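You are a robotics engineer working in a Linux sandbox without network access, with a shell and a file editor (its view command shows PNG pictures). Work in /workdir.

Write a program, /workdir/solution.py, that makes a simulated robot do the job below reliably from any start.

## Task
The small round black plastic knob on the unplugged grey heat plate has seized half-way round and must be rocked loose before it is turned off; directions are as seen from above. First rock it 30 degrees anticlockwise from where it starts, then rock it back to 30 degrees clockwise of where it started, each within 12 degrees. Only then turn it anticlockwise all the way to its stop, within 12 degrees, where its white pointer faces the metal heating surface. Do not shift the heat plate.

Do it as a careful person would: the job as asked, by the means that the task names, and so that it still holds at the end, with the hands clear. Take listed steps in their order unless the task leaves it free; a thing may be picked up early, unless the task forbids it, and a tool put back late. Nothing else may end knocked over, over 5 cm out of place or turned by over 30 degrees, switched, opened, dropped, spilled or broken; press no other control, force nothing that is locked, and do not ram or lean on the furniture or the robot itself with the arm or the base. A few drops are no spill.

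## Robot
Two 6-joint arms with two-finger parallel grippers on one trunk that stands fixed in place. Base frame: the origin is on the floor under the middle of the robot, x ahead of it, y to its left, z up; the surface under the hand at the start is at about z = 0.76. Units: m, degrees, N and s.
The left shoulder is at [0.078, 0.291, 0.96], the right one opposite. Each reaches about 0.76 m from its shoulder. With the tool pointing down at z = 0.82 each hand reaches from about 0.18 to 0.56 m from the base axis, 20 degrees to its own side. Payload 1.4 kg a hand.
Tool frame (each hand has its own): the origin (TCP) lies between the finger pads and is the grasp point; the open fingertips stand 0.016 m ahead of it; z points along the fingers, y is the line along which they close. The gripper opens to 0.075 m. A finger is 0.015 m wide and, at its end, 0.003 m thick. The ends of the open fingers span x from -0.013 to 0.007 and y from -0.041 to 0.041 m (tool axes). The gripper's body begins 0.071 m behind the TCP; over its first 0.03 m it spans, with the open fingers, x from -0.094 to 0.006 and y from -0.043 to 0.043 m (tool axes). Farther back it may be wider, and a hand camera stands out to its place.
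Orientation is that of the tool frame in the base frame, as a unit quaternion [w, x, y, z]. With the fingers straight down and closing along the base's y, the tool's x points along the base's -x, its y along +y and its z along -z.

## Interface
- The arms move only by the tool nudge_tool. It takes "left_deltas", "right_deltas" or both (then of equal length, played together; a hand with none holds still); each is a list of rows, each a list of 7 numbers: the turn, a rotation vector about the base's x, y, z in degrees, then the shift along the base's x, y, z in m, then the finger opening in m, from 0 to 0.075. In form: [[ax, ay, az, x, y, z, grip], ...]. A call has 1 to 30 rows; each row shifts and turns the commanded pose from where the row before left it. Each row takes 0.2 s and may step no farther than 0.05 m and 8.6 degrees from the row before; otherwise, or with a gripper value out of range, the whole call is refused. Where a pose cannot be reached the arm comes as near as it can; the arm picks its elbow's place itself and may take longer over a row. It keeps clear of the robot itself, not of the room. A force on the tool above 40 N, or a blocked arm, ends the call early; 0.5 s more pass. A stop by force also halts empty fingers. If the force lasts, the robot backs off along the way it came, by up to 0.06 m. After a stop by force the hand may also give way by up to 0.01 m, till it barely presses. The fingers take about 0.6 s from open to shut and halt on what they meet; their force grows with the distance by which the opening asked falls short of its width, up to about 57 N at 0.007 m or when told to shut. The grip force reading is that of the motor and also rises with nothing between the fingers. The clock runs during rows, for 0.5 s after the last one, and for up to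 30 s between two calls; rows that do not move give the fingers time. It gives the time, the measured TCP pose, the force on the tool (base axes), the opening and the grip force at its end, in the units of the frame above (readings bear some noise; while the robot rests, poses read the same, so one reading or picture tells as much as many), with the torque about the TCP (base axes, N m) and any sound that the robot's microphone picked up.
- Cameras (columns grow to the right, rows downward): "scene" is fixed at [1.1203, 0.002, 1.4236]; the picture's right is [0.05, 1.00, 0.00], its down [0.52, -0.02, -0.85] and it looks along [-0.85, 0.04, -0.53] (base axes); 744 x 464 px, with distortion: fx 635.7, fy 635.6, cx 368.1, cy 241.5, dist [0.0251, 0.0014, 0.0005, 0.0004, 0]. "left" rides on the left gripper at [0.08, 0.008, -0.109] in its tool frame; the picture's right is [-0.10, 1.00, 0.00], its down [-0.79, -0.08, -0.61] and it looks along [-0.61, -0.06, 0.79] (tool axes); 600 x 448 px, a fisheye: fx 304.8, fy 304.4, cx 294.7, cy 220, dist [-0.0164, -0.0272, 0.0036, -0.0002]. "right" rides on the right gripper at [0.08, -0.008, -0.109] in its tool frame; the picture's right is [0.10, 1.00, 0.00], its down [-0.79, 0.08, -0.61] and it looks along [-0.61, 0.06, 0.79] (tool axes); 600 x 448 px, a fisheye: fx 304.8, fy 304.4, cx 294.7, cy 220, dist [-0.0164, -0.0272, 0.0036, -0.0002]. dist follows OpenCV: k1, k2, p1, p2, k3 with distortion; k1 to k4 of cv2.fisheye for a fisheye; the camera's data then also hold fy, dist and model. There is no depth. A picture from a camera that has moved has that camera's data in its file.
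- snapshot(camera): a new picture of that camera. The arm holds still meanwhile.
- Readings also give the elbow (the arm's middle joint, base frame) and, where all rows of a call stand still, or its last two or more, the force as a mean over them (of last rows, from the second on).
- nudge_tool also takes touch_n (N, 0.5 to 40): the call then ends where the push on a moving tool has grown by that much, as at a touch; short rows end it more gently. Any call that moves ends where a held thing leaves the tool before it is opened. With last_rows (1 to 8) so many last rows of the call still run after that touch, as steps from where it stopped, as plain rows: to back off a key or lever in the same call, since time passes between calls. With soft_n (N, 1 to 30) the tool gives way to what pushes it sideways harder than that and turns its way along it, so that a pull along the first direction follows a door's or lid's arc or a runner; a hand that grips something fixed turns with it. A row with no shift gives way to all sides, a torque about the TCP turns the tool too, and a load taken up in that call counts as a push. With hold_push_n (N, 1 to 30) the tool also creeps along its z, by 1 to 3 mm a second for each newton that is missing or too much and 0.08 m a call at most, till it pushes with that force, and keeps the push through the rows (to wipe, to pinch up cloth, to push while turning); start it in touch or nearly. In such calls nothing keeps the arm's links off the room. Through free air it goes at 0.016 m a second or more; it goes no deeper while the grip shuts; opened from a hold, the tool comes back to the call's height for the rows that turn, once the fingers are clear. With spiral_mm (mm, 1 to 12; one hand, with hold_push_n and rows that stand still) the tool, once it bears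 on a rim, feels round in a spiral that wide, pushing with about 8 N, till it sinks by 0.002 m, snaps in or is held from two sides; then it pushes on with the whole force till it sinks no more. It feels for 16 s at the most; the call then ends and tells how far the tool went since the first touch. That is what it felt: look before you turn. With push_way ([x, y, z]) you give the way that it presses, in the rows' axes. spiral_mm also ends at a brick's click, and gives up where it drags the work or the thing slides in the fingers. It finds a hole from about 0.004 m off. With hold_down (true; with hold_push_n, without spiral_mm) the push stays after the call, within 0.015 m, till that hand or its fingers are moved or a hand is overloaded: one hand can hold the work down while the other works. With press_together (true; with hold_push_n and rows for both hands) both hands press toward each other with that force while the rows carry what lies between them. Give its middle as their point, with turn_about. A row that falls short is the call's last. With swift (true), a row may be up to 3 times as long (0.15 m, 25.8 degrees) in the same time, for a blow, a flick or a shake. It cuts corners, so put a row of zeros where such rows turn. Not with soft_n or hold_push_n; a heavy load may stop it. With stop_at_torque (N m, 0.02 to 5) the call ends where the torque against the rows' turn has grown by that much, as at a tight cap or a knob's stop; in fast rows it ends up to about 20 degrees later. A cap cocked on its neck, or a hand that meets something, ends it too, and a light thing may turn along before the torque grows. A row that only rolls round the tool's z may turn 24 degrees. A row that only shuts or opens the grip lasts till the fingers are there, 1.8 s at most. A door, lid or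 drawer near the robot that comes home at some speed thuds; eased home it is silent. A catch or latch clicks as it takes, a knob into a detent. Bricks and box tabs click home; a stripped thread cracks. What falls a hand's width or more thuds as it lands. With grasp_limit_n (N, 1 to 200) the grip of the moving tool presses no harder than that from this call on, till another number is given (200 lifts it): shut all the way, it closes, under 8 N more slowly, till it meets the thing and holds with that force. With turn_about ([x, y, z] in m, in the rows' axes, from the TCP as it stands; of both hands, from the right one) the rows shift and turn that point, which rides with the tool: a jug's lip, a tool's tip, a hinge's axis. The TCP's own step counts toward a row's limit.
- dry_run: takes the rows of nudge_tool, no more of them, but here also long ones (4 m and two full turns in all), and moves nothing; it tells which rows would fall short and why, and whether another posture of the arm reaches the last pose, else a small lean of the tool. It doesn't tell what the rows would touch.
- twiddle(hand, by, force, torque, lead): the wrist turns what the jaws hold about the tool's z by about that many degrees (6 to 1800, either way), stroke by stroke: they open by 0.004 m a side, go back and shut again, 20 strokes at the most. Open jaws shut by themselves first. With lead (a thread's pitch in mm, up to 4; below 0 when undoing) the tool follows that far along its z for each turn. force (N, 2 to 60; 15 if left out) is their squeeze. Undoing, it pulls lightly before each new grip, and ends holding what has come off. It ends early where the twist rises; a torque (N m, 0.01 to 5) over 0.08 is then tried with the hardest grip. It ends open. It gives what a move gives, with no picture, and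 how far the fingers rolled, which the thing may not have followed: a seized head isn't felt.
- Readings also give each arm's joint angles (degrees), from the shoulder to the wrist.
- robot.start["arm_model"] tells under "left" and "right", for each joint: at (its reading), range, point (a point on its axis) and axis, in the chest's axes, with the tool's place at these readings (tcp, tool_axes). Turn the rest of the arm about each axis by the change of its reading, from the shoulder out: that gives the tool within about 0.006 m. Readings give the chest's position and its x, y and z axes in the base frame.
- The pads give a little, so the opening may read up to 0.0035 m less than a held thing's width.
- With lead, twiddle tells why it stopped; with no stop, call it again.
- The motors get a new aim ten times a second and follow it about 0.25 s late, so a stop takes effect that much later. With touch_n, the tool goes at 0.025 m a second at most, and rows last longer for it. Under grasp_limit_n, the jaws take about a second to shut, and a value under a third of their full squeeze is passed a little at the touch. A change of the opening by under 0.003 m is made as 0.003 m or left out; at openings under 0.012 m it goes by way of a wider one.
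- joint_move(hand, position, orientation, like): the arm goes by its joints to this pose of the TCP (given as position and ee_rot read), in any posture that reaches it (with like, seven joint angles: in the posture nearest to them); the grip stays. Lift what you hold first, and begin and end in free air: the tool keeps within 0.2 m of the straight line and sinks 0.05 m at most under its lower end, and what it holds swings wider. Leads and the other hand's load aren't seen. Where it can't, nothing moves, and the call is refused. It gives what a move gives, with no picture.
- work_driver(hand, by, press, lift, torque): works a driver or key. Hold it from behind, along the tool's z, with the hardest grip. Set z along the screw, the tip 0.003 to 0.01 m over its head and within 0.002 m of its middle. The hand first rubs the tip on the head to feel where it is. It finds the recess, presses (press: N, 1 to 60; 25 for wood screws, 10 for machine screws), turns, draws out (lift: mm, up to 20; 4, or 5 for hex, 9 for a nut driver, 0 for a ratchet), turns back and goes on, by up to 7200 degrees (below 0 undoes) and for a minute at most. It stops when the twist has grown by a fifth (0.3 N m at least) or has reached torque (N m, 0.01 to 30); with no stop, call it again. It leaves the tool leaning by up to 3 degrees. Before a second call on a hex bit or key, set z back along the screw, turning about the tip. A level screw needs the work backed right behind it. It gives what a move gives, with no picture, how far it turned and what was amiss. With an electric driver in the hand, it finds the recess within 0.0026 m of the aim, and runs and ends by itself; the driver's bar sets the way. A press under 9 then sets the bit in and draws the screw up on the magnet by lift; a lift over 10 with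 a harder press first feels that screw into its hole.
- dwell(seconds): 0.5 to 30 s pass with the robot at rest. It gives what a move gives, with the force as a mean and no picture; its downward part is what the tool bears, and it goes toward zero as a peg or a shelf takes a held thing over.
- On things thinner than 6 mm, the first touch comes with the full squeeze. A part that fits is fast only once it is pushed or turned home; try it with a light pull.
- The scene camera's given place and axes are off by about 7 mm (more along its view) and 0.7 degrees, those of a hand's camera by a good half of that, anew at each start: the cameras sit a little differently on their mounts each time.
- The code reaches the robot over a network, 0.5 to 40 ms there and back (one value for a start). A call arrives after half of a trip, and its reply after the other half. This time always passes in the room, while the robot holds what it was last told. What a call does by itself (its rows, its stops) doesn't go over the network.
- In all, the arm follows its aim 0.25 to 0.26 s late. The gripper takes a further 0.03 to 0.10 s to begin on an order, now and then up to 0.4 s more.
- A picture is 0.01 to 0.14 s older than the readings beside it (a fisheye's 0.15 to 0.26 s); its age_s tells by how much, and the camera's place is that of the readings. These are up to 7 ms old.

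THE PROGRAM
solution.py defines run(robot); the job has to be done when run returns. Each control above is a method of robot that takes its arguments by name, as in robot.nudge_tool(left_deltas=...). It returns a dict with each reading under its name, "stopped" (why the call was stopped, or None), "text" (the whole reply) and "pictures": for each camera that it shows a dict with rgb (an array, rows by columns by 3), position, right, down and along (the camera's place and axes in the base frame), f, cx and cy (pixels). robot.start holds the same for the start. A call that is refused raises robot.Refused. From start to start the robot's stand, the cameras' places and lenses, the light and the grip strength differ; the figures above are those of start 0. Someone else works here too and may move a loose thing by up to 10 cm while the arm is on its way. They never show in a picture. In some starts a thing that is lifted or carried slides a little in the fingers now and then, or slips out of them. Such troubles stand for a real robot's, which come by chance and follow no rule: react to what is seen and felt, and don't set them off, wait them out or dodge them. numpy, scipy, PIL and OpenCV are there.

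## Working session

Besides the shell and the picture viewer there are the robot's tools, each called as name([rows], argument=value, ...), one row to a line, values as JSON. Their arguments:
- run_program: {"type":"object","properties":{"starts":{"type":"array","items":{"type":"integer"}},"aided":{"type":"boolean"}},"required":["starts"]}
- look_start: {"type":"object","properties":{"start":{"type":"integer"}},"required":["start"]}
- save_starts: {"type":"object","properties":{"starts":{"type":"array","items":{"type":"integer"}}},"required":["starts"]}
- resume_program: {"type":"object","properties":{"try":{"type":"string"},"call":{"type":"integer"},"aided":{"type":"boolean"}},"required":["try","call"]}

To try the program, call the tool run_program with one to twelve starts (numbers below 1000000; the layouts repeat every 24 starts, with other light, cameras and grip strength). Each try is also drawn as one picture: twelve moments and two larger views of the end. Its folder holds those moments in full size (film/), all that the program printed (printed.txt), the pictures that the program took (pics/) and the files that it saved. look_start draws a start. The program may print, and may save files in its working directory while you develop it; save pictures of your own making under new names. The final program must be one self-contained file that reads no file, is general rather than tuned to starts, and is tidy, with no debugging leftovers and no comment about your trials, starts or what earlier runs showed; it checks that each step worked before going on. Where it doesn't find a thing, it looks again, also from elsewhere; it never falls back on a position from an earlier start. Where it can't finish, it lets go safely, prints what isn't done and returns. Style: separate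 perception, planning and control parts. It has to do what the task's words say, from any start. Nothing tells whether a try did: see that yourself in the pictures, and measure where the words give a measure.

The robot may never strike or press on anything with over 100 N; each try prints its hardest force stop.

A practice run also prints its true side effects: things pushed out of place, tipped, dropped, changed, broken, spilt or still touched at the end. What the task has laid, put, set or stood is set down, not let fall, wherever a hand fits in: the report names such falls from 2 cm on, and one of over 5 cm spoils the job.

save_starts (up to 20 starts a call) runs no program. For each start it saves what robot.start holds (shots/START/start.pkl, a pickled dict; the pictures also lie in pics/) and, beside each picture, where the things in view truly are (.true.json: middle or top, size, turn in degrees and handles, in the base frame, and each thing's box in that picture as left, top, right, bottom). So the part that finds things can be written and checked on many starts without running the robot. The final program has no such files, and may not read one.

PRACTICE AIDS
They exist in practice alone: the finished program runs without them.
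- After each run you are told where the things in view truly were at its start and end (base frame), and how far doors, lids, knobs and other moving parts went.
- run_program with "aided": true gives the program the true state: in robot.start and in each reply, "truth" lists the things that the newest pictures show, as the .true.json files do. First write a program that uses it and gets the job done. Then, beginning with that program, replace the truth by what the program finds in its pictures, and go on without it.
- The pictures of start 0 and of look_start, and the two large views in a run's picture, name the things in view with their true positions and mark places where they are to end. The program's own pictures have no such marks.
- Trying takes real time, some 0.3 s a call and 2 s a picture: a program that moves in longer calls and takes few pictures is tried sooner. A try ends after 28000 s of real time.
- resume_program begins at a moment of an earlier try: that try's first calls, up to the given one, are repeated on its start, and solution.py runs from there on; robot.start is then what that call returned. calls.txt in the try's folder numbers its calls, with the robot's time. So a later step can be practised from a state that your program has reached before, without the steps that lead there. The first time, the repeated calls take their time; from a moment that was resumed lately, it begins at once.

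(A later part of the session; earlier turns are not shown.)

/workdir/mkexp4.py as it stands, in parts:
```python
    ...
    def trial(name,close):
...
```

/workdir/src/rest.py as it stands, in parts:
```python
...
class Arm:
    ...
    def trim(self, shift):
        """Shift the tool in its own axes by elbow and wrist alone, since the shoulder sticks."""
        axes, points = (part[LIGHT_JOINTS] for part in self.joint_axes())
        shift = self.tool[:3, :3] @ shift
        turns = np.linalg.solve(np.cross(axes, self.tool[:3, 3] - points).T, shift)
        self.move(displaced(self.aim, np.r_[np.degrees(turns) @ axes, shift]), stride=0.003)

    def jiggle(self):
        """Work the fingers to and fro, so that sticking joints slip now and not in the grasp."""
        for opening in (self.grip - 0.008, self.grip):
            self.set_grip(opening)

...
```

run_program(starts=[0,1,2,4], aided=true)

```text
start 0: the program ran to its end; ended at 130 s after 103 calls; force stops 0; side effects: heat plate was pushed out of place; heat plate cord was pushed out of place; picture: runs/022_start0/film.png
truly, at the start (base frame, m): heat plate dial middle [0.405, 0.045, 0.812], turned to 90.0 degrees (shut 0.0, open 180.0); bottle cap middle [0.276, -0.29, 0.883], turned -135.0 degrees; bottom cover middle [0.148, -0.17, 0.762], turned -133.0 degrees; heat plate plug middle [0.417, -0.148, 0.781], turned -136.0 degrees; small dish middle [0.339, -0.226, 0.771], turned -135.0 degrees; heat plate cord middle [0.459, -0.083, 0.813]; alcohol bottle middle [0.276, -0.29, 0.824], turned -135.0 degrees; heat plate middle [0.488, 0.007, 0.785], turned -135.0 degrees; screen cloth middle [0.209, -0.374, 0.761], its own corners [[0.211, -0.273, 0.761], [0.113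, -0.37, 0.761], [0.206, -0.471, 0.761], [0.304, -0.374, 0.761]], 100% lying open; phone middle [0.46, -0.304, 0.764], turned -131.0 degrees; phone middle [0.4, -0.371, 0.764], turned -138.0 degrees; small taped carton middle [0.571, -0.172, 0.771], turned -107.0 degrees; precision screwdriver middle [0.584, 0.243, 0.767], turned 39.0 degrees; silver driver swivel middle [0.623, 0.195, 0.77], turned to -0.0 degrees (shut 0.0, open 360.0); test key middle [0.266, -0.461, 0.776], slid to -0.0 (shut 0.0, open 0.002); battery tester middle [0.304, -0.46, 0.771], turned -135.0 degrees
truly, at the end (base frame, m): heat plate dial middle [0.402, 0.053, 0.812], turned to 119.7 degrees (shut 0.0, open 180.0); heat plate middle [0.491, 0.069, 0.785], turned -101.0 degrees; bottle cap middle [0.276, -0.29, 0.883], turned -135.0 degrees; heat plate cord middle [0.518, -0.03, 0.828]; heat plate plug middle [0.504, -0.096, 0.78], turned -95.0 degrees; alcohol bottle middle [0.276, -0.29, 0.824], turned -135.0 degrees; small dish middle [0.339, -0.226, 0.771], turned -135.0 degrees; bottom cover middle [0.148, -0.17, 0.762], turned -133.0 degrees; precision screwdriver middle [0.584, 0.243, 0.767], turned 39.0 degrees; silver driver swivel middle [0.623, 0.195, 0.77], turned to -0.0 degrees (shut 0.0, open 360.0); memory stick middle [0.665, 0.121, 0.775], turned -133.0 degrees; screen cloth middle [0.209, -0.374, 0.761], its own corners [[0.211, -0.273, 0.761], [0.113, -0.37, 0.761], [0.206, -0.471, 0.761], [0.304, -0.374, 0.761]], 100% lying open; notebook cover middle [0.67, 0.118, 0.77], turned to -0.0 degrees (shut 0.0, open 180.0); notebook middle [0.67, 0.118, 0.765], turned -148.0 degrees; small taped carton middle [0.571, -0.172, 0.771], turned -107.0 degrees; earbud case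 lid middle [0.687, 0.081, 0.788], turned to -0.0 degrees (shut 0.0, open 105.0)
truly, parts that move: heat plate dial turns from 0 (shut) to 180 (open) degrees: 90 at the start, 89.5 to 122.2 on the way, 119.7 at the end; silver driver swivel turns from 0 (shut) to 360 (open) degrees: -0 at the start, -0 to -0 on the way, -0 at the end; test key slides from 0 (shut) to 2 (open) mm: -0 at the start, -0 to -0 on the way, -0 at the end; notebook cover turns from 0 (shut) to 180 (open) degrees: -0 at the start, -0 to -0 on the way, -0 at the end; earbud case lid turns from 0 (shut) to 105 (open) degrees: -0 at the start, -0 to -0 on the way, -0 at the end
45 9 [-1.   0.  -1.1] 2.2 0.0231 42.2 [ 8.1 -0.4 -1.4] JUMP JUMP
{45: 9, 200: 8}

start 1: the program ran to its end; ended at 395 s after 304 calls; force stops 0; side effects: none; picture: runs/022_start1/film.png
truly, at the start (base frame, m): heat plate dial middle [0.441, 0.009, 0.812], turned to 90.0 degrees (shut 0.0, open 180.0); heat plate plug middle [0.453, -0.183, 0.781], turned -136.0 degrees; heat plate cord middle [0.494, -0.118, 0.813]; bottle cap middle [0.311, -0.325, 0.883], turned -135.0 degrees; small dish middle [0.375, -0.262, 0.771], turned -135.0 degrees; alcohol bottle middle [0.311, -0.325, 0.824], turned -135.0 degrees; heat plate middle [0.523, -0.028, 0.785], turned -135.0 degrees; phone middle [0.495, -0.339, 0.764], turned -131.0 degrees; small taped carton middle [0.606, -0.207, 0.771], turned -107.0 degrees; bottom cover middle [0.184, -0.205, 0.762], turned -133.0 degrees; phone middle [0.435, -0.407, 0.764], turned -138.0 degrees; screen cloth middle [0.244, -0.409, 0.761], its own corners [[0.246, -0.308, 0.761], [0.148, -0.405, 0.761], [0.241, -0.506, 0.761], [0.339, -0.41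, 0.761]], 100% lying open; sealed antistatic bag middle [0.712, -0.118, 0.762]; tester contact pins middle [0.383, -0.503, 0.778], slid to -0.0 (shut 0.0, open 0.002); battery tester middle [0.339, -0.495, 0.771], turned -135.0 degrees; test key middle [0.301, -0.496, 0.776], slid to -0.0 (shut 0.0, open 0.002)
truly, at the end (base frame, m): heat plate dial middle [0.44, 0.009, 0.812], turned to 89.1 degrees (shut 0.0, open 180.0); heat plate middle [0.523, -0.028, 0.785], turned -135.0 degrees; heat plate cord middle [0.494, -0.119, 0.813]; bottle cap middle [0.311, -0.325, 0.883], turned -135.0 degrees; heat plate plug middle [0.453, -0.183, 0.781], turned -136.0 degrees; alcohol bottle middle [0.311, -0.325, 0.824], turned -135.0 degrees; bottom cover middle [0.184, -0.205, 0.762], turned -133.0 degrees; small dish middle [0.375, -0.262, 0.771], turned -135.0 degrees; silver driver swivel middle [0.658, 0.16, 0.77], turned to -0.0 degrees (shut 0.0, open 360.0); precision screwdriver middle [0.619, 0.207, 0.767], turned 39.0 degrees; notebook cover middle [0.701, 0.064, 0.77], turned to -0.0 degrees (shut 0.0, open 180.0); notebook middle [0.701, 0.064, 0.765], turned -140.0 degrees; memory stick middle [0.702, 0.082, 0.775], turned -132.0 degrees; small taped carton middle [0.606, -0.207, 0.771], turned -107.0 degrees; earbud case lid middle [0.724, 0.041, 0.788], turned to -0.0 degrees (shut 0.0, open 105.0); earbud case middle [0.724, 0.041, 0.777], turned -143.0 degrees
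truly, parts that move: heat plate dial turns from 0 (shut) to 180 (open) degrees: 90 at the start, 89.1 to 90 on the way, 89.1 at the end; tester contact pins slides from 0 (shut) to 2 (open) mm: -0 at the start, -0 to -0 on the way, -0 at the end; test key slides from 0 (shut) to 2 (open) mm: -0 at the start, -0 to -0 on the way, -0 at the end; silver driver swivel turns from 0 (shut) to 360 (open) degrees: -0 at the start, -0 to -0 on the way, -0 at the end; notebook cover turns from 0 (shut) to 180 (open) degrees: -0 at the start, -0 to -0 on the way, -0 at the end; earbud case lid turns from 0 (shut) to 105 (open) degrees: -0 at the start, -0 to -0 on the way, -0 at the end
{45: 25, 200: 25, 25: 30}

start 2: the program ran to its end; ended at 238 s after 182 calls; force stops 0; side effects: heat plate was pushed out of place; heat plate cord was pushed out of place; picture: runs/022_start2/film.png
truly, at the start (base frame, m): heat plate dial middle [0.476, -0.026, 0.812], turned to 90.0 degrees (shut 0.0, open 180.0); bottle cap middle [0.347, -0.361, 0.883], turned -135.0 degrees; bottom cover middle [0.219, -0.24, 0.762], turned -133.0 degrees; heat plate plug middle [0.488, -0.219, 0.781], turned -136.0 degrees; alcohol bottle middle [0.347, -0.361, 0.824], turned -135.0 degrees; heat plate cord middle [0.53, -0.154, 0.813]; small dish middle [0.41, -0.297, 0.771], turned -135.0 degrees; heat plate middle [0.559, -0.063, 0.785], turned -135.0 degrees; precision screwdriver middle [0.654, 0.172, 0.767], turned 39.0 degrees; screen cloth middle [0.28, -0.445, 0.761], its own corners [[0.282, -0.344, 0.761], [0.184, -0.44, 0.761], [0.277, -0.541, 0.761], [0.375, -0.445, 0.761]], 100% lying open; silver driver swivel middle [0.693, 0.124, 0.77], turned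 to -0.0 degrees (shut 0.0, open 360.0); phone middle [0.53, -0.375, 0.764], turned -131.0 degrees; phone middle [0.47, -0.442, 0.764], turned -138.0 degrees; small taped carton middle [0.641, -0.242, 0.771], turned -107.0 degrees; tweezers leg middle [0.707, 0.234, 0.768], turned to -0.0 degrees (shut 0.0, open 5.0); memory stick middle [0.737, 0.047, 0.775], turned -132.0 degrees
truly, at the end (base frame, m): heat plate dial middle [0.469, -0.018, 0.812], turned to 130.7 degrees (shut 0.0, open 180.0); heat plate middle [0.554, 0.013, 0.785], turned -91.0 degrees; heat plate cord middle [0.602, -0.084, 0.814]; heat plate plug middle [0.626, -0.155, 0.781], turned -84.0 degrees; precision screwdriver middle [0.654, 0.172, 0.767], turned 39.0 degrees; silver driver swivel middle [0.693, 0.124, 0.77], turned to -0.0 degrees (shut 0.0, open 360.0); small taped carton middle [0.641, -0.242, 0.771], turned -107.0 degrees; memory stick middle [0.738, 0.054, 0.775], turned -140.0 degrees; small dish middle [0.41, -0.297, 0.771], turned -135.0 degrees; notebook cover middle [0.744, 0.046, 0.77], turned to -0.0 degrees (shut 0.0, open 180.0); notebook middle [0.744, 0.046, 0.765], turned -149.0 degrees; earbud case lid middle [0.759, 0.011, 0.788], turned to -0.0 degrees (shut 0.0, open 105.0); earbud case middle [0.759, 0.011, 0.777], turned -144.0 degrees; sealed antistatic bag middle [0.747, -0.153, 0.762]; bottom cover middle [0.219, -0.24, 0.762], turned -133.0 degrees; toothbrush middle [0.729, 0.189, 0.77], turned -30.0 degrees
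truly, parts that move: heat plate dial turns from 0 (shut) to 180 (open) degrees: 90 at the start, 89.7 to 130.7 on the way, 130.7 at the end; silver driver swivel turns from 0 (shut) to 360 (open) degrees: -0 at the start, -0 to -0 on the way, -0 at the end; tweezers leg turns from 0 (shut) to 5 (open) degrees: -0 at the start, -0 to -0 on the way, -0 at the end; test key slides from 0 (shut) to 2 (open) mm: -0 at the start, -0 to -0 on the way, -0 at the end; notebook cover turns from 0 (shut) to 180 (open) degrees: -0 at the start, -0 to -0 on the way, -0 at the end; earbud case lid turns from 0 (shut) to 105 (open) degrees: -0 at the start, -0 to -0 on the way, -0 at the end
45 23 [ 0.1  0.  -0.3] 2.2 0.0232 39.9 [ 6.8  5.6 -1.2] JUMP JUMP
{45: 23, 200: 22}

start 4: the program ran to its end; ended at 297 s after 235 calls; force stops 0; side effects: heat plate was pushed out of place; heat plate cord was pushed out of place; picture: runs/022_start4/film.png
truly, at the start (base frame, m): heat plate dial middle [0.441, 0.009, 0.812], turned to 90.0 degrees (shut 0.0, open 180.0); bottle cap middle [0.311, -0.325, 0.883], turned -135.0 degrees; heat plate cord middle [0.494, -0.118, 0.813]; heat plate plug middle [0.453, -0.183, 0.781], turned -136.0 degrees; small dish middle [0.375, -0.262, 0.771], turned -135.0 degrees; alcohol bottle middle [0.311, -0.325, 0.824], turned -135.0 degrees; bottom cover middle [0.184, -0.205, 0.762], turned -133.0 degrees; heat plate middle [0.523, -0.028, 0.785], turned -135.0 degrees; phone middle [0.495, -0.339, 0.764], turned -131.0 degrees; small taped carton middle [0.606, -0.207, 0.771], turned -107.0 degrees; screen cloth middle [0.244, -0.409, 0.761], its own corners [[0.247, -0.308, 0.761], [0.148, -0.405, 0.761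], [0.241, -0.506, 0.761], [0.34, -0.41, 0.761]], 100% lying open; phone middle [0.435, -0.407, 0.764], turned -138.0 degrees; precision screwdriver middle [0.619, 0.208, 0.767], turned 39.0 degrees; opening card middle [0.6, 0.324, 0.763], turned -110.0 degrees; test key middle [0.301, -0.496, 0.776], slid to -0.0 (shut 0.0, open 0.002); battery tester middle [0.34, -0.495, 0.771], turned -135.0 degrees
truly, at the end (base frame, m): heat plate dial middle [0.444, 0.031, 0.812], turned to 88.6 degrees (shut 0.0, open 180.0); heat plate middle [0.534, 0.036, 0.785], turned -108.0 degrees; heat plate cord middle [0.549, -0.064, 0.826]; bottle cap middle [0.311, -0.325, 0.883], turned -135.0 degrees; heat plate plug middle [0.535, -0.128, 0.78], turned -96.0 degrees; alcohol bottle middle [0.311, -0.325, 0.824], turned -135.0 degrees; bottom cover middle [0.184, -0.205, 0.762], turned -133.0 degrees; small dish middle [0.375, -0.262, 0.771], turned -135.0 degrees; silver driver swivel middle [0.658, 0.16, 0.77], turned to -0.0 degrees (shut 0.0, open 360.0); precision screwdriver middle [0.619, 0.208, 0.767], turned 39.0 degrees; small taped carton middle [0.606, -0.207, 0.771], turned -107.0 degrees; memory stick middle [0.705, 0.087, 0.776], turned -135.0 degrees; notebook cover middle [0.708, 0.081, 0.771], turned to -0.0 degrees (shut 0.0, open 180.0); notebook middle [0.708, 0.081, 0.765], turned -146.0 degrees; earbud case lid middle [0.725, 0.046, 0.788], turned to -0.0 degrees (shut 0.0, open 105.0); earbud case middle [0.725, 0.046, 0.778], turned -146.0 degrees
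truly, parts that move: heat plate dial turns from 0 (shut) to 180 (open) degrees: 90 at the start, 88.6 to 90 on the way, 88.6 at the end; test key slides from 0 (shut) to 2 (open) mm: -0 at the start, -0 to -0 on the way, -0 at the end; notebook cover turns from 0 (shut) to 180 (open) degrees: -0 at the start, -0 to -0 on the way, -0 at the end; earbud case lid turns from 0 (shut) to 105 (open) degrees: -0 at the start, -0 to -0 on the way, -0 at the end; silver driver swivel turns from 0 (shut) to 360 (open) degrees: -0 at the start, -0 to -0 on the way, -0 at the end
25 7 [-0.6 -0.1 -0.5] 2.6 0.0233 22.8 [-0.2  0.2 -0. ]  JUMP
{45: 25, 200: 25, 25: 7}
```

```bash
cd /workdir && head -8 runs/022_start1/dev.txt; head -4 runs/022_start2/dev.txt; python mkexp4.py <<'EOF'
    for k in range(70):
        if trial(200,lim(200)): break
        a.trim(np.array([0,rng.uniform(-.0008,.0008),0]));a.jiggle()
EOF
```

```text
45 1 [ 0.4 -0.2 -0.4] 2.2 0.023 43.9 [ 0.1  0.2 -0. ]  
200 1 [ 0.5 -0.  -0.4] 1.7 0.023 56.8 [-0.1 -0.1 -0.1]  
45 2 [ 0.6 -0.  -0.3] 2.2 0.0232 41.8 [-0.1 -0.3  0. ]  
200 2 [ 0.6  0.  -0.3] 1.8 0.023 57.1 [-0.  -0.1  0. ]  
45 3 [ 0.6  0.  -0.2] 2.1 0.023 43.6 [-0.1 -0.4  0.1]  
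200 3 [ 0.6  0.  -0.2] 1.8 0.023 57.4 [ 0.  -0.3  0. ]  
45 4 [ 0.4  0.2 -0. ] 2.2 0.023 43.9 [-0.  -0.1  0. ]  
200 4 [ 0.5 -0.   0. ] 1.7 0.023 56.9 [0. 0. 0.]  
45 1 [-0.  -0.2  1. ] 2.2 0.0232 43.2 [ 0.6 -0.5  0.1]  
200 1 [-0.7 -0.   0.3] 1.8 0.0229 55.8 [ 0.2 -0.2  0.1]  
45 2 [-1.1  0.   0.2] 2.2 0.0232 43.5 [ 0.1  0.1 -0. ]  
200 2 [-1.1  0.1  0.1] 1.8 0.0229 56.0 [ 0.   0.1 -0. ]  
```

run_program(starts=[0,2,4,5], aided=true)

```text
start 0: the program ran to its end; ended at 351 s after 273 calls; force stops 0; side effects: heat plate was pushed out of place; heat plate cord was pushed out of place; picture: runs/023_start0/film.png
truly, at the start (base frame, m): heat plate dial middle [0.405, 0.045, 0.812], turned to 90.0 degrees (shut 0.0, open 180.0); bottle cap middle [0.276, -0.29, 0.883], turned -135.0 degrees; bottom cover middle [0.148, -0.17, 0.762], turned -133.0 degrees; heat plate plug middle [0.417, -0.148, 0.781], turned -136.0 degrees; small dish middle [0.339, -0.226, 0.771], turned -135.0 degrees; heat plate cord middle [0.459, -0.083, 0.813]; alcohol bottle middle [0.276, -0.29, 0.824], turned -135.0 degrees; heat plate middle [0.488, 0.007, 0.785], turned -135.0 degrees; screen cloth middle [0.209, -0.374, 0.761], its own corners [[0.211, -0.273, 0.761], [0.113, -0.37, 0.761], [0.206, -0.471, 0.761], [0.304, -0.374, 0.761]], 100% lying open; phone middle [0.46, -0.304, 0.764], turned -131.0 degrees; phone middle [0.4, -0.371, 0.764], turned -138.0 degrees; small taped carton middle [0.571, -0.172, 0.771], turned -107.0 degrees; precision screwdriver middle [0.584, 0.243, 0.767], turned 39.0 degrees; silver driver swivel middle [0.623, 0.195, 0.77], turned to -0.0 degrees (shut 0.0, open 360.0); test key middle [0.266, -0.461, 0.776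], slid to -0.0 (shut 0.0, open 0.002); battery tester middle [0.304, -0.46, 0.771], turned -135.0 degrees
truly, at the end (base frame, m): heat plate dial middle [0.405, 0.07, 0.812], turned to 88.8 degrees (shut 0.0, open 180.0); heat plate middle [0.495, 0.079, 0.785], turned -105.0 degrees; bottle cap middle [0.276, -0.29, 0.883], turned -135.0 degrees; heat plate cord middle [0.515, -0.021, 0.826]; heat plate plug middle [0.506, -0.085, 0.78], turned -93.0 degrees; alcohol bottle middle [0.276, -0.29, 0.824], turned -135.0 degrees; small dish middle [0.339, -0.226, 0.771], turned -135.0 degrees; bottom cover middle [0.148, -0.17, 0.762], turned -133.0 degrees; silver driver swivel middle [0.623, 0.195, 0.77], turned to -0.0 degrees (shut 0.0, open 360.0); precision screwdriver middle [0.584, 0.243, 0.767], turned 39.0 degrees; screen cloth middle [0.209, -0.374, 0.761], its own corners [[0.211, -0.273, 0.761], [0.113, -0.37, 0.761], [0.206, -0.471, 0.761], [0.304, -0.374, 0.761]], 100% lying open; small taped carton middle [0.571, -0.172, 0.771], turned -107.0 degrees; memory stick middle [0.671, 0.124, 0.775], turned -134.0 degrees; notebook cover middle [0.678, 0.117, 0.77], turned to -0.0 degrees (shut 0.0, open 180.0); notebook middle [0.678, 0.117, 0.765], turned -144.0 degrees; earbud case lid middle [0.691, 0.083, 0.788], turned to -0.0 degrees (shut 0.0, open 105.0)
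truly, parts that move: heat plate dial turns from 0 (shut) to 180 (open) degrees: 90 at the start, 88.8 to 90 on the way, 88.8 at the end; silver driver swivel turns from 0 (shut) to 360 (open) degrees: -0 at the start, -0 to -0 on the way, -0 at the end; test key slides from 0 (shut) to 2 (open) mm: -0 at the start, -0 to -0 on the way, -0 at the end; notebook cover turns from 0 (shut) to 180 (open) degrees: -0 at the start, -0 to -0 on the way, -0 at the end; earbud case lid turns from 0 (shut) to 105 (open) degrees: -0 at the start, -0 to -0 on the way, -0 at the end
200 26 [0.5 0.1 0. ] 1.8 0.0228 56.4 [ 0.4 -0.2 -0.1]  JUMP
{200: 26}

start 2: the program ran to its end; ended at 264 s after 202 calls; force stops 0; side effects: heat plate was pushed out of place; heat plate cord was pushed out of place; picture: runs/023_start2/film.png
truly, at the start (base frame, m): heat plate dial middle [0.476, -0.026, 0.812], turned to 90.0 degrees (shut 0.0, open 180.0); bottle cap middle [0.347, -0.361, 0.883], turned -135.0 degrees; bottom cover middle [0.219, -0.24, 0.762], turned -133.0 degrees; heat plate plug middle [0.488, -0.219, 0.781], turned -136.0 degrees; alcohol bottle middle [0.347, -0.361, 0.824], turned -135.0 degrees; heat plate cord middle [0.53, -0.154, 0.813]; small dish middle [0.41, -0.297, 0.771], turned -135.0 degrees; heat plate middle [0.559, -0.063, 0.785], turned -135.0 degrees; precision screwdriver middle [0.654, 0.172, 0.767], turned 39.0 degrees; screen cloth middle [0.28, -0.445, 0.761], its own corners [[0.282, -0.344, 0.761], [0.184, -0.44, 0.761], [0.277, -0.541, 0.761], [0.375, -0.445, 0.761]], 100% lying open; silver driver swivel middle [0.693, 0.124, 0.77], turned to -0.0 degrees (shut 0.0, open 360.0); phone middle [0.53, -0.375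, 0.764], turned -131.0 degrees; phone middle [0.47, -0.442, 0.764], turned -138.0 degrees; small taped carton middle [0.641, -0.242, 0.771], turned -107.0 degrees; tweezers leg middle [0.707, 0.234, 0.768], turned to -0.0 degrees (shut 0.0, open 5.0); memory stick middle [0.737, 0.047, 0.775], turned -132.0 degrees
truly, at the end (base frame, m): heat plate dial middle [0.481, -0.011, 0.812], turned to 90.5 degrees (shut 0.0, open 180.0); heat plate middle [0.571, 0.003, 0.785], turned -102.0 degrees; heat plate cord middle [0.596, -0.096, 0.829]; heat plate plug middle [0.579, -0.16, 0.779], turned -92.0 degrees; precision screwdriver middle [0.654, 0.172, 0.767], turned 39.0 degrees; silver driver swivel middle [0.693, 0.124, 0.77], turned to -0.0 degrees (shut 0.0, open 360.0); small taped carton middle [0.641, -0.242, 0.771], turned -107.0 degrees; small dish middle [0.41, -0.297, 0.771], turned -135.0 degrees; memory stick middle [0.74, 0.051, 0.775], turned -132.0 degrees; notebook cover middle [0.755, 0.048, 0.77], turned to -0.0 degrees (shut 0.0, open 180.0); notebook middle [0.755, 0.048, 0.765], turned -139.0 degrees; earbud case lid middle [0.767, 0.011, 0.788], turned to -0.0 degrees (shut 0.0, open 105.0); earbud case middle [0.767, 0.011, 0.777], turned -141.0 degrees; sealed antistatic bag middle [0.747, -0.153, 0.762]; bottom cover middle [0.219, -0.24, 0.762], turned -133.0 degrees; toothbrush middle [0.729, 0.189, 0.77], turned -31.0 degrees
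truly, parts that move: heat plate dial turns from 0 (shut) to 180 (open) degrees: 90 at the start, 89.7 to 90.5 on the way, 90.5 at the end; silver driver swivel turns from 0 (shut) to 360 (open) degrees: -0 at the start, -0 to -0 on the way, -0 at the end; tweezers leg turns from 0 (shut) to 5 (open) degrees: -0 at the start, -0 to -0 on the way, -0 at the end; test key slides from 0 (shut) to 2 (open) mm: -0 at the start, -0 to -0 on the way, -0 at the end; notebook cover turns from 0 (shut) to 180 (open) degrees: -0 at the start, -0 to -0 on the way, -0 at the end; earbud case lid turns from 0 (shut) to 105 (open) degrees: -0 at the start, -0 to -0 on the way, -0 at the end
200 15 [-1.   0.2  0.6] 1.9 0.0229 56.0 [ 0.1 -0.3 -0.2]  JUMP
{200: 15}

start 4: the program ran to its end; ended at 341 s after 271 calls; force stops 0; side effects: heat plate was pushed out of place; heat plate cord was pushed out of place; picture: runs/023_start4/film.png
truly, at the start (base frame, m): heat plate dial middle [0.441, 0.009, 0.812], turned to 90.0 degrees (shut 0.0, open 180.0); bottle cap middle [0.311, -0.325, 0.883], turned -135.0 degrees; heat plate cord middle [0.494, -0.118, 0.813]; heat plate plug middle [0.453, -0.183, 0.781], turned -136.0 degrees; small dish middle [0.375, -0.262, 0.771], turned -135.0 degrees; alcohol bottle middle [0.311, -0.325, 0.824], turned -135.0 degrees; bottom cover middle [0.184, -0.205, 0.762], turned -133.0 degrees; heat plate middle [0.523, -0.028, 0.785], turned -135.0 degrees; phone middle [0.495, -0.339, 0.764], turned -131.0 degrees; small taped carton middle [0.606, -0.207, 0.771], turned -107.0 degrees; screen cloth middle [0.244, -0.409, 0.761], its own corners [[0.247, -0.308, 0.761], [0.148, -0.405, 0.761], [0.241, -0.506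, 0.761], [0.34, -0.41, 0.761]], 100% lying open; phone middle [0.435, -0.407, 0.764], turned -138.0 degrees; precision screwdriver middle [0.619, 0.208, 0.767], turned 39.0 degrees; opening card middle [0.6, 0.324, 0.763], turned -110.0 degrees; test key middle [0.301, -0.496, 0.776], slid to -0.0 (shut 0.0, open 0.002); battery tester middle [0.34, -0.495, 0.771], turned -135.0 degrees
truly, at the end (base frame, m): heat plate dial middle [0.443, 0.029, 0.812], turned to 88.5 degrees (shut 0.0, open 180.0); heat plate middle [0.534, 0.036, 0.785], turned -107.0 degrees; heat plate cord middle [0.551, -0.065, 0.827]; bottle cap middle [0.311, -0.325, 0.883], turned -135.0 degrees; heat plate plug middle [0.537, -0.129, 0.78], turned -95.0 degrees; alcohol bottle middle [0.311, -0.325, 0.824], turned -135.0 degrees; bottom cover middle [0.184, -0.205, 0.762], turned -133.0 degrees; small dish middle [0.375, -0.262, 0.771], turned -135.0 degrees; silver driver swivel middle [0.658, 0.16, 0.77], turned to -0.0 degrees (shut 0.0, open 360.0); precision screwdriver middle [0.619, 0.208, 0.767], turned 39.0 degrees; memory stick middle [0.701, 0.088, 0.775], turned -136.0 degrees; small taped carton middle [0.606, -0.207, 0.771], turned -107.0 degrees; notebook cover middle [0.705, 0.086, 0.77], turned to -0.0 degrees (shut 0.0, open 180.0); notebook middle [0.705, 0.086, 0.765], turned -146.0 degrees; earbud case lid middle [0.724, 0.046, 0.788], turned to -0.0 degrees (shut 0.0, open 105.0); earbud case middle [0.724, 0.046, 0.777], turned -147.0 degrees
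truly, parts that move: heat plate dial turns from 0 (shut) to 180 (open) degrees: 90 at the start, 88.5 to 90 on the way, 88.5 at the end; test key slides from 0 (shut) to 2 (open) mm: -0 at the start, -0 to -0 on the way, -0 at the end; notebook cover turns from 0 (shut) to 180 (open) degrees: -0 at the start, -0 to -0 on the way, -0 at the end; earbud case lid turns from 0 (shut) to 105 (open) degrees: -0 at the start, -0 to -0 on the way, -0 at the end; silver driver swivel turns from 0 (shut) to 360 (open) degrees: -0 at the start, -0 to -0 on the way, -0 at the end
200 23 [-0.8  0.4 -1. ] 1.8 0.0229 57.9 [-0.4 -0.1 -0. ]  JUMP
{200: 23}

start 5: the program ran to its end; ended at 296 s after 229 calls; force stops 0; side effects: heat plate was pushed out of place; heat plate cord was pushed out of place; heat dial is still touched; picture: runs/023_start5/film.png
truly, at the start (base frame, m): heat plate dial middle [0.476, -0.026, 0.812], turned to 90.0 degrees (shut 0.0, open 180.0); bottle cap middle [0.346, -0.361, 0.883], turned -135.0 degrees; bottom cover middle [0.219, -0.24, 0.762], turned -133.0 degrees; heat plate plug middle [0.488, -0.219, 0.781], turned -136.0 degrees; alcohol bottle middle [0.346, -0.361, 0.824], turned -135.0 degrees; heat plate cord middle [0.53, -0.154, 0.813]; small dish middle [0.41, -0.297, 0.771], turned -135.0 degrees; heat plate middle [0.559, -0.064, 0.785], turned -135.0 degrees; precision screwdriver middle [0.654, 0.172, 0.767], turned 39.0 degrees; opening card middle [0.635, 0.288, 0.763], turned -110.0 degrees; silver driver swivel middle [0.694, 0.124, 0.77], turned to -0.0 degrees (shut 0.0, open 360.0); screen cloth middle [0.28, -0.445, 0.761], its own corners [[0.282, -0.344, 0.761], [0.183, -0.44, 0.761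], [0.277, -0.542, 0.761], [0.375, -0.445, 0.761]], 100% lying open; phone middle [0.53, -0.375, 0.764], turned -131.0 degrees; tweezers leg middle [0.707, 0.233, 0.768], turned to -0.0 degrees (shut 0.0, open 5.0); phone middle [0.47, -0.442, 0.764], turned -138.0 degrees; toothbrush middle [0.729, 0.188, 0.77], turned -31.0 degrees
truly, at the end (base frame, m): heat plate dial middle [0.474, -0.009, 0.812], turned to 97.4 degrees (shut 0.0, open 180.0); heat plate middle [0.563, 0.005, 0.785], turned -102.0 degrees; heat plate cord middle [0.587, -0.092, 0.826]; heat plate plug middle [0.576, -0.16, 0.78], turned -96.0 degrees; precision screwdriver middle [0.654, 0.172, 0.767], turned 39.0 degrees; silver driver swivel middle [0.694, 0.124, 0.77], turned to -0.0 degrees (shut 0.0, open 360.0); small taped carton middle [0.641, -0.243, 0.771], turned -107.0 degrees; memory stick middle [0.741, 0.05, 0.776], turned -133.0 degrees; notebook cover middle [0.745, 0.046, 0.771], turned to -0.0 degrees (shut 0.0, open 180.0); small dish middle [0.41, -0.297, 0.771], turned -135.0 degrees; notebook middle [0.745, 0.046, 0.765], turned -146.0 degrees; earbud case lid middle [0.763, 0.009, 0.788], turned to -0.0 degrees (shut 0.0, open 105.0); earbud case middle [0.764, 0.01, 0.778], turned -144.0 degrees; sealed antistatic bag middle [0.747, -0.154, 0.762]; toothbrush middle [0.729, 0.188, 0.77], turned -30.0 degrees; bottom cover middle [0.219, -0.24, 0.762], turned -133.0 degrees
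truly, parts that move: heat plate dial turns from 0 (shut) to 180 (open) degrees: 90 at the start, 89.7 to 97.4 on the way, 97.4 at the end; silver driver swivel turns from 0 (shut) to 360 (open) degrees: -0 at the start, -0 to -0 on the way, -0 at the end; tweezers leg turns from 0 (shut) to 5 (open) degrees: -0 at the start, -0 to -0 on the way, -0 at the end; test key slides from 0 (shut) to 2 (open) mm: -0 at the start, -0 to -0 on the way, -0 at the end; notebook cover turns from 0 (shut) to 180 (open) degrees: -0 at the start, -0 to -0 on the way, -0 at the end; earbud case lid turns from 0 (shut) to 105 (open) degrees: -0 at the start, -0 to -0 on the way, -0 at the end
200 26 [-0.4  0.  -0.3] 1.7 0.023 57.9 [-0.  0. -0.]  JUMP
{200: 26}
```

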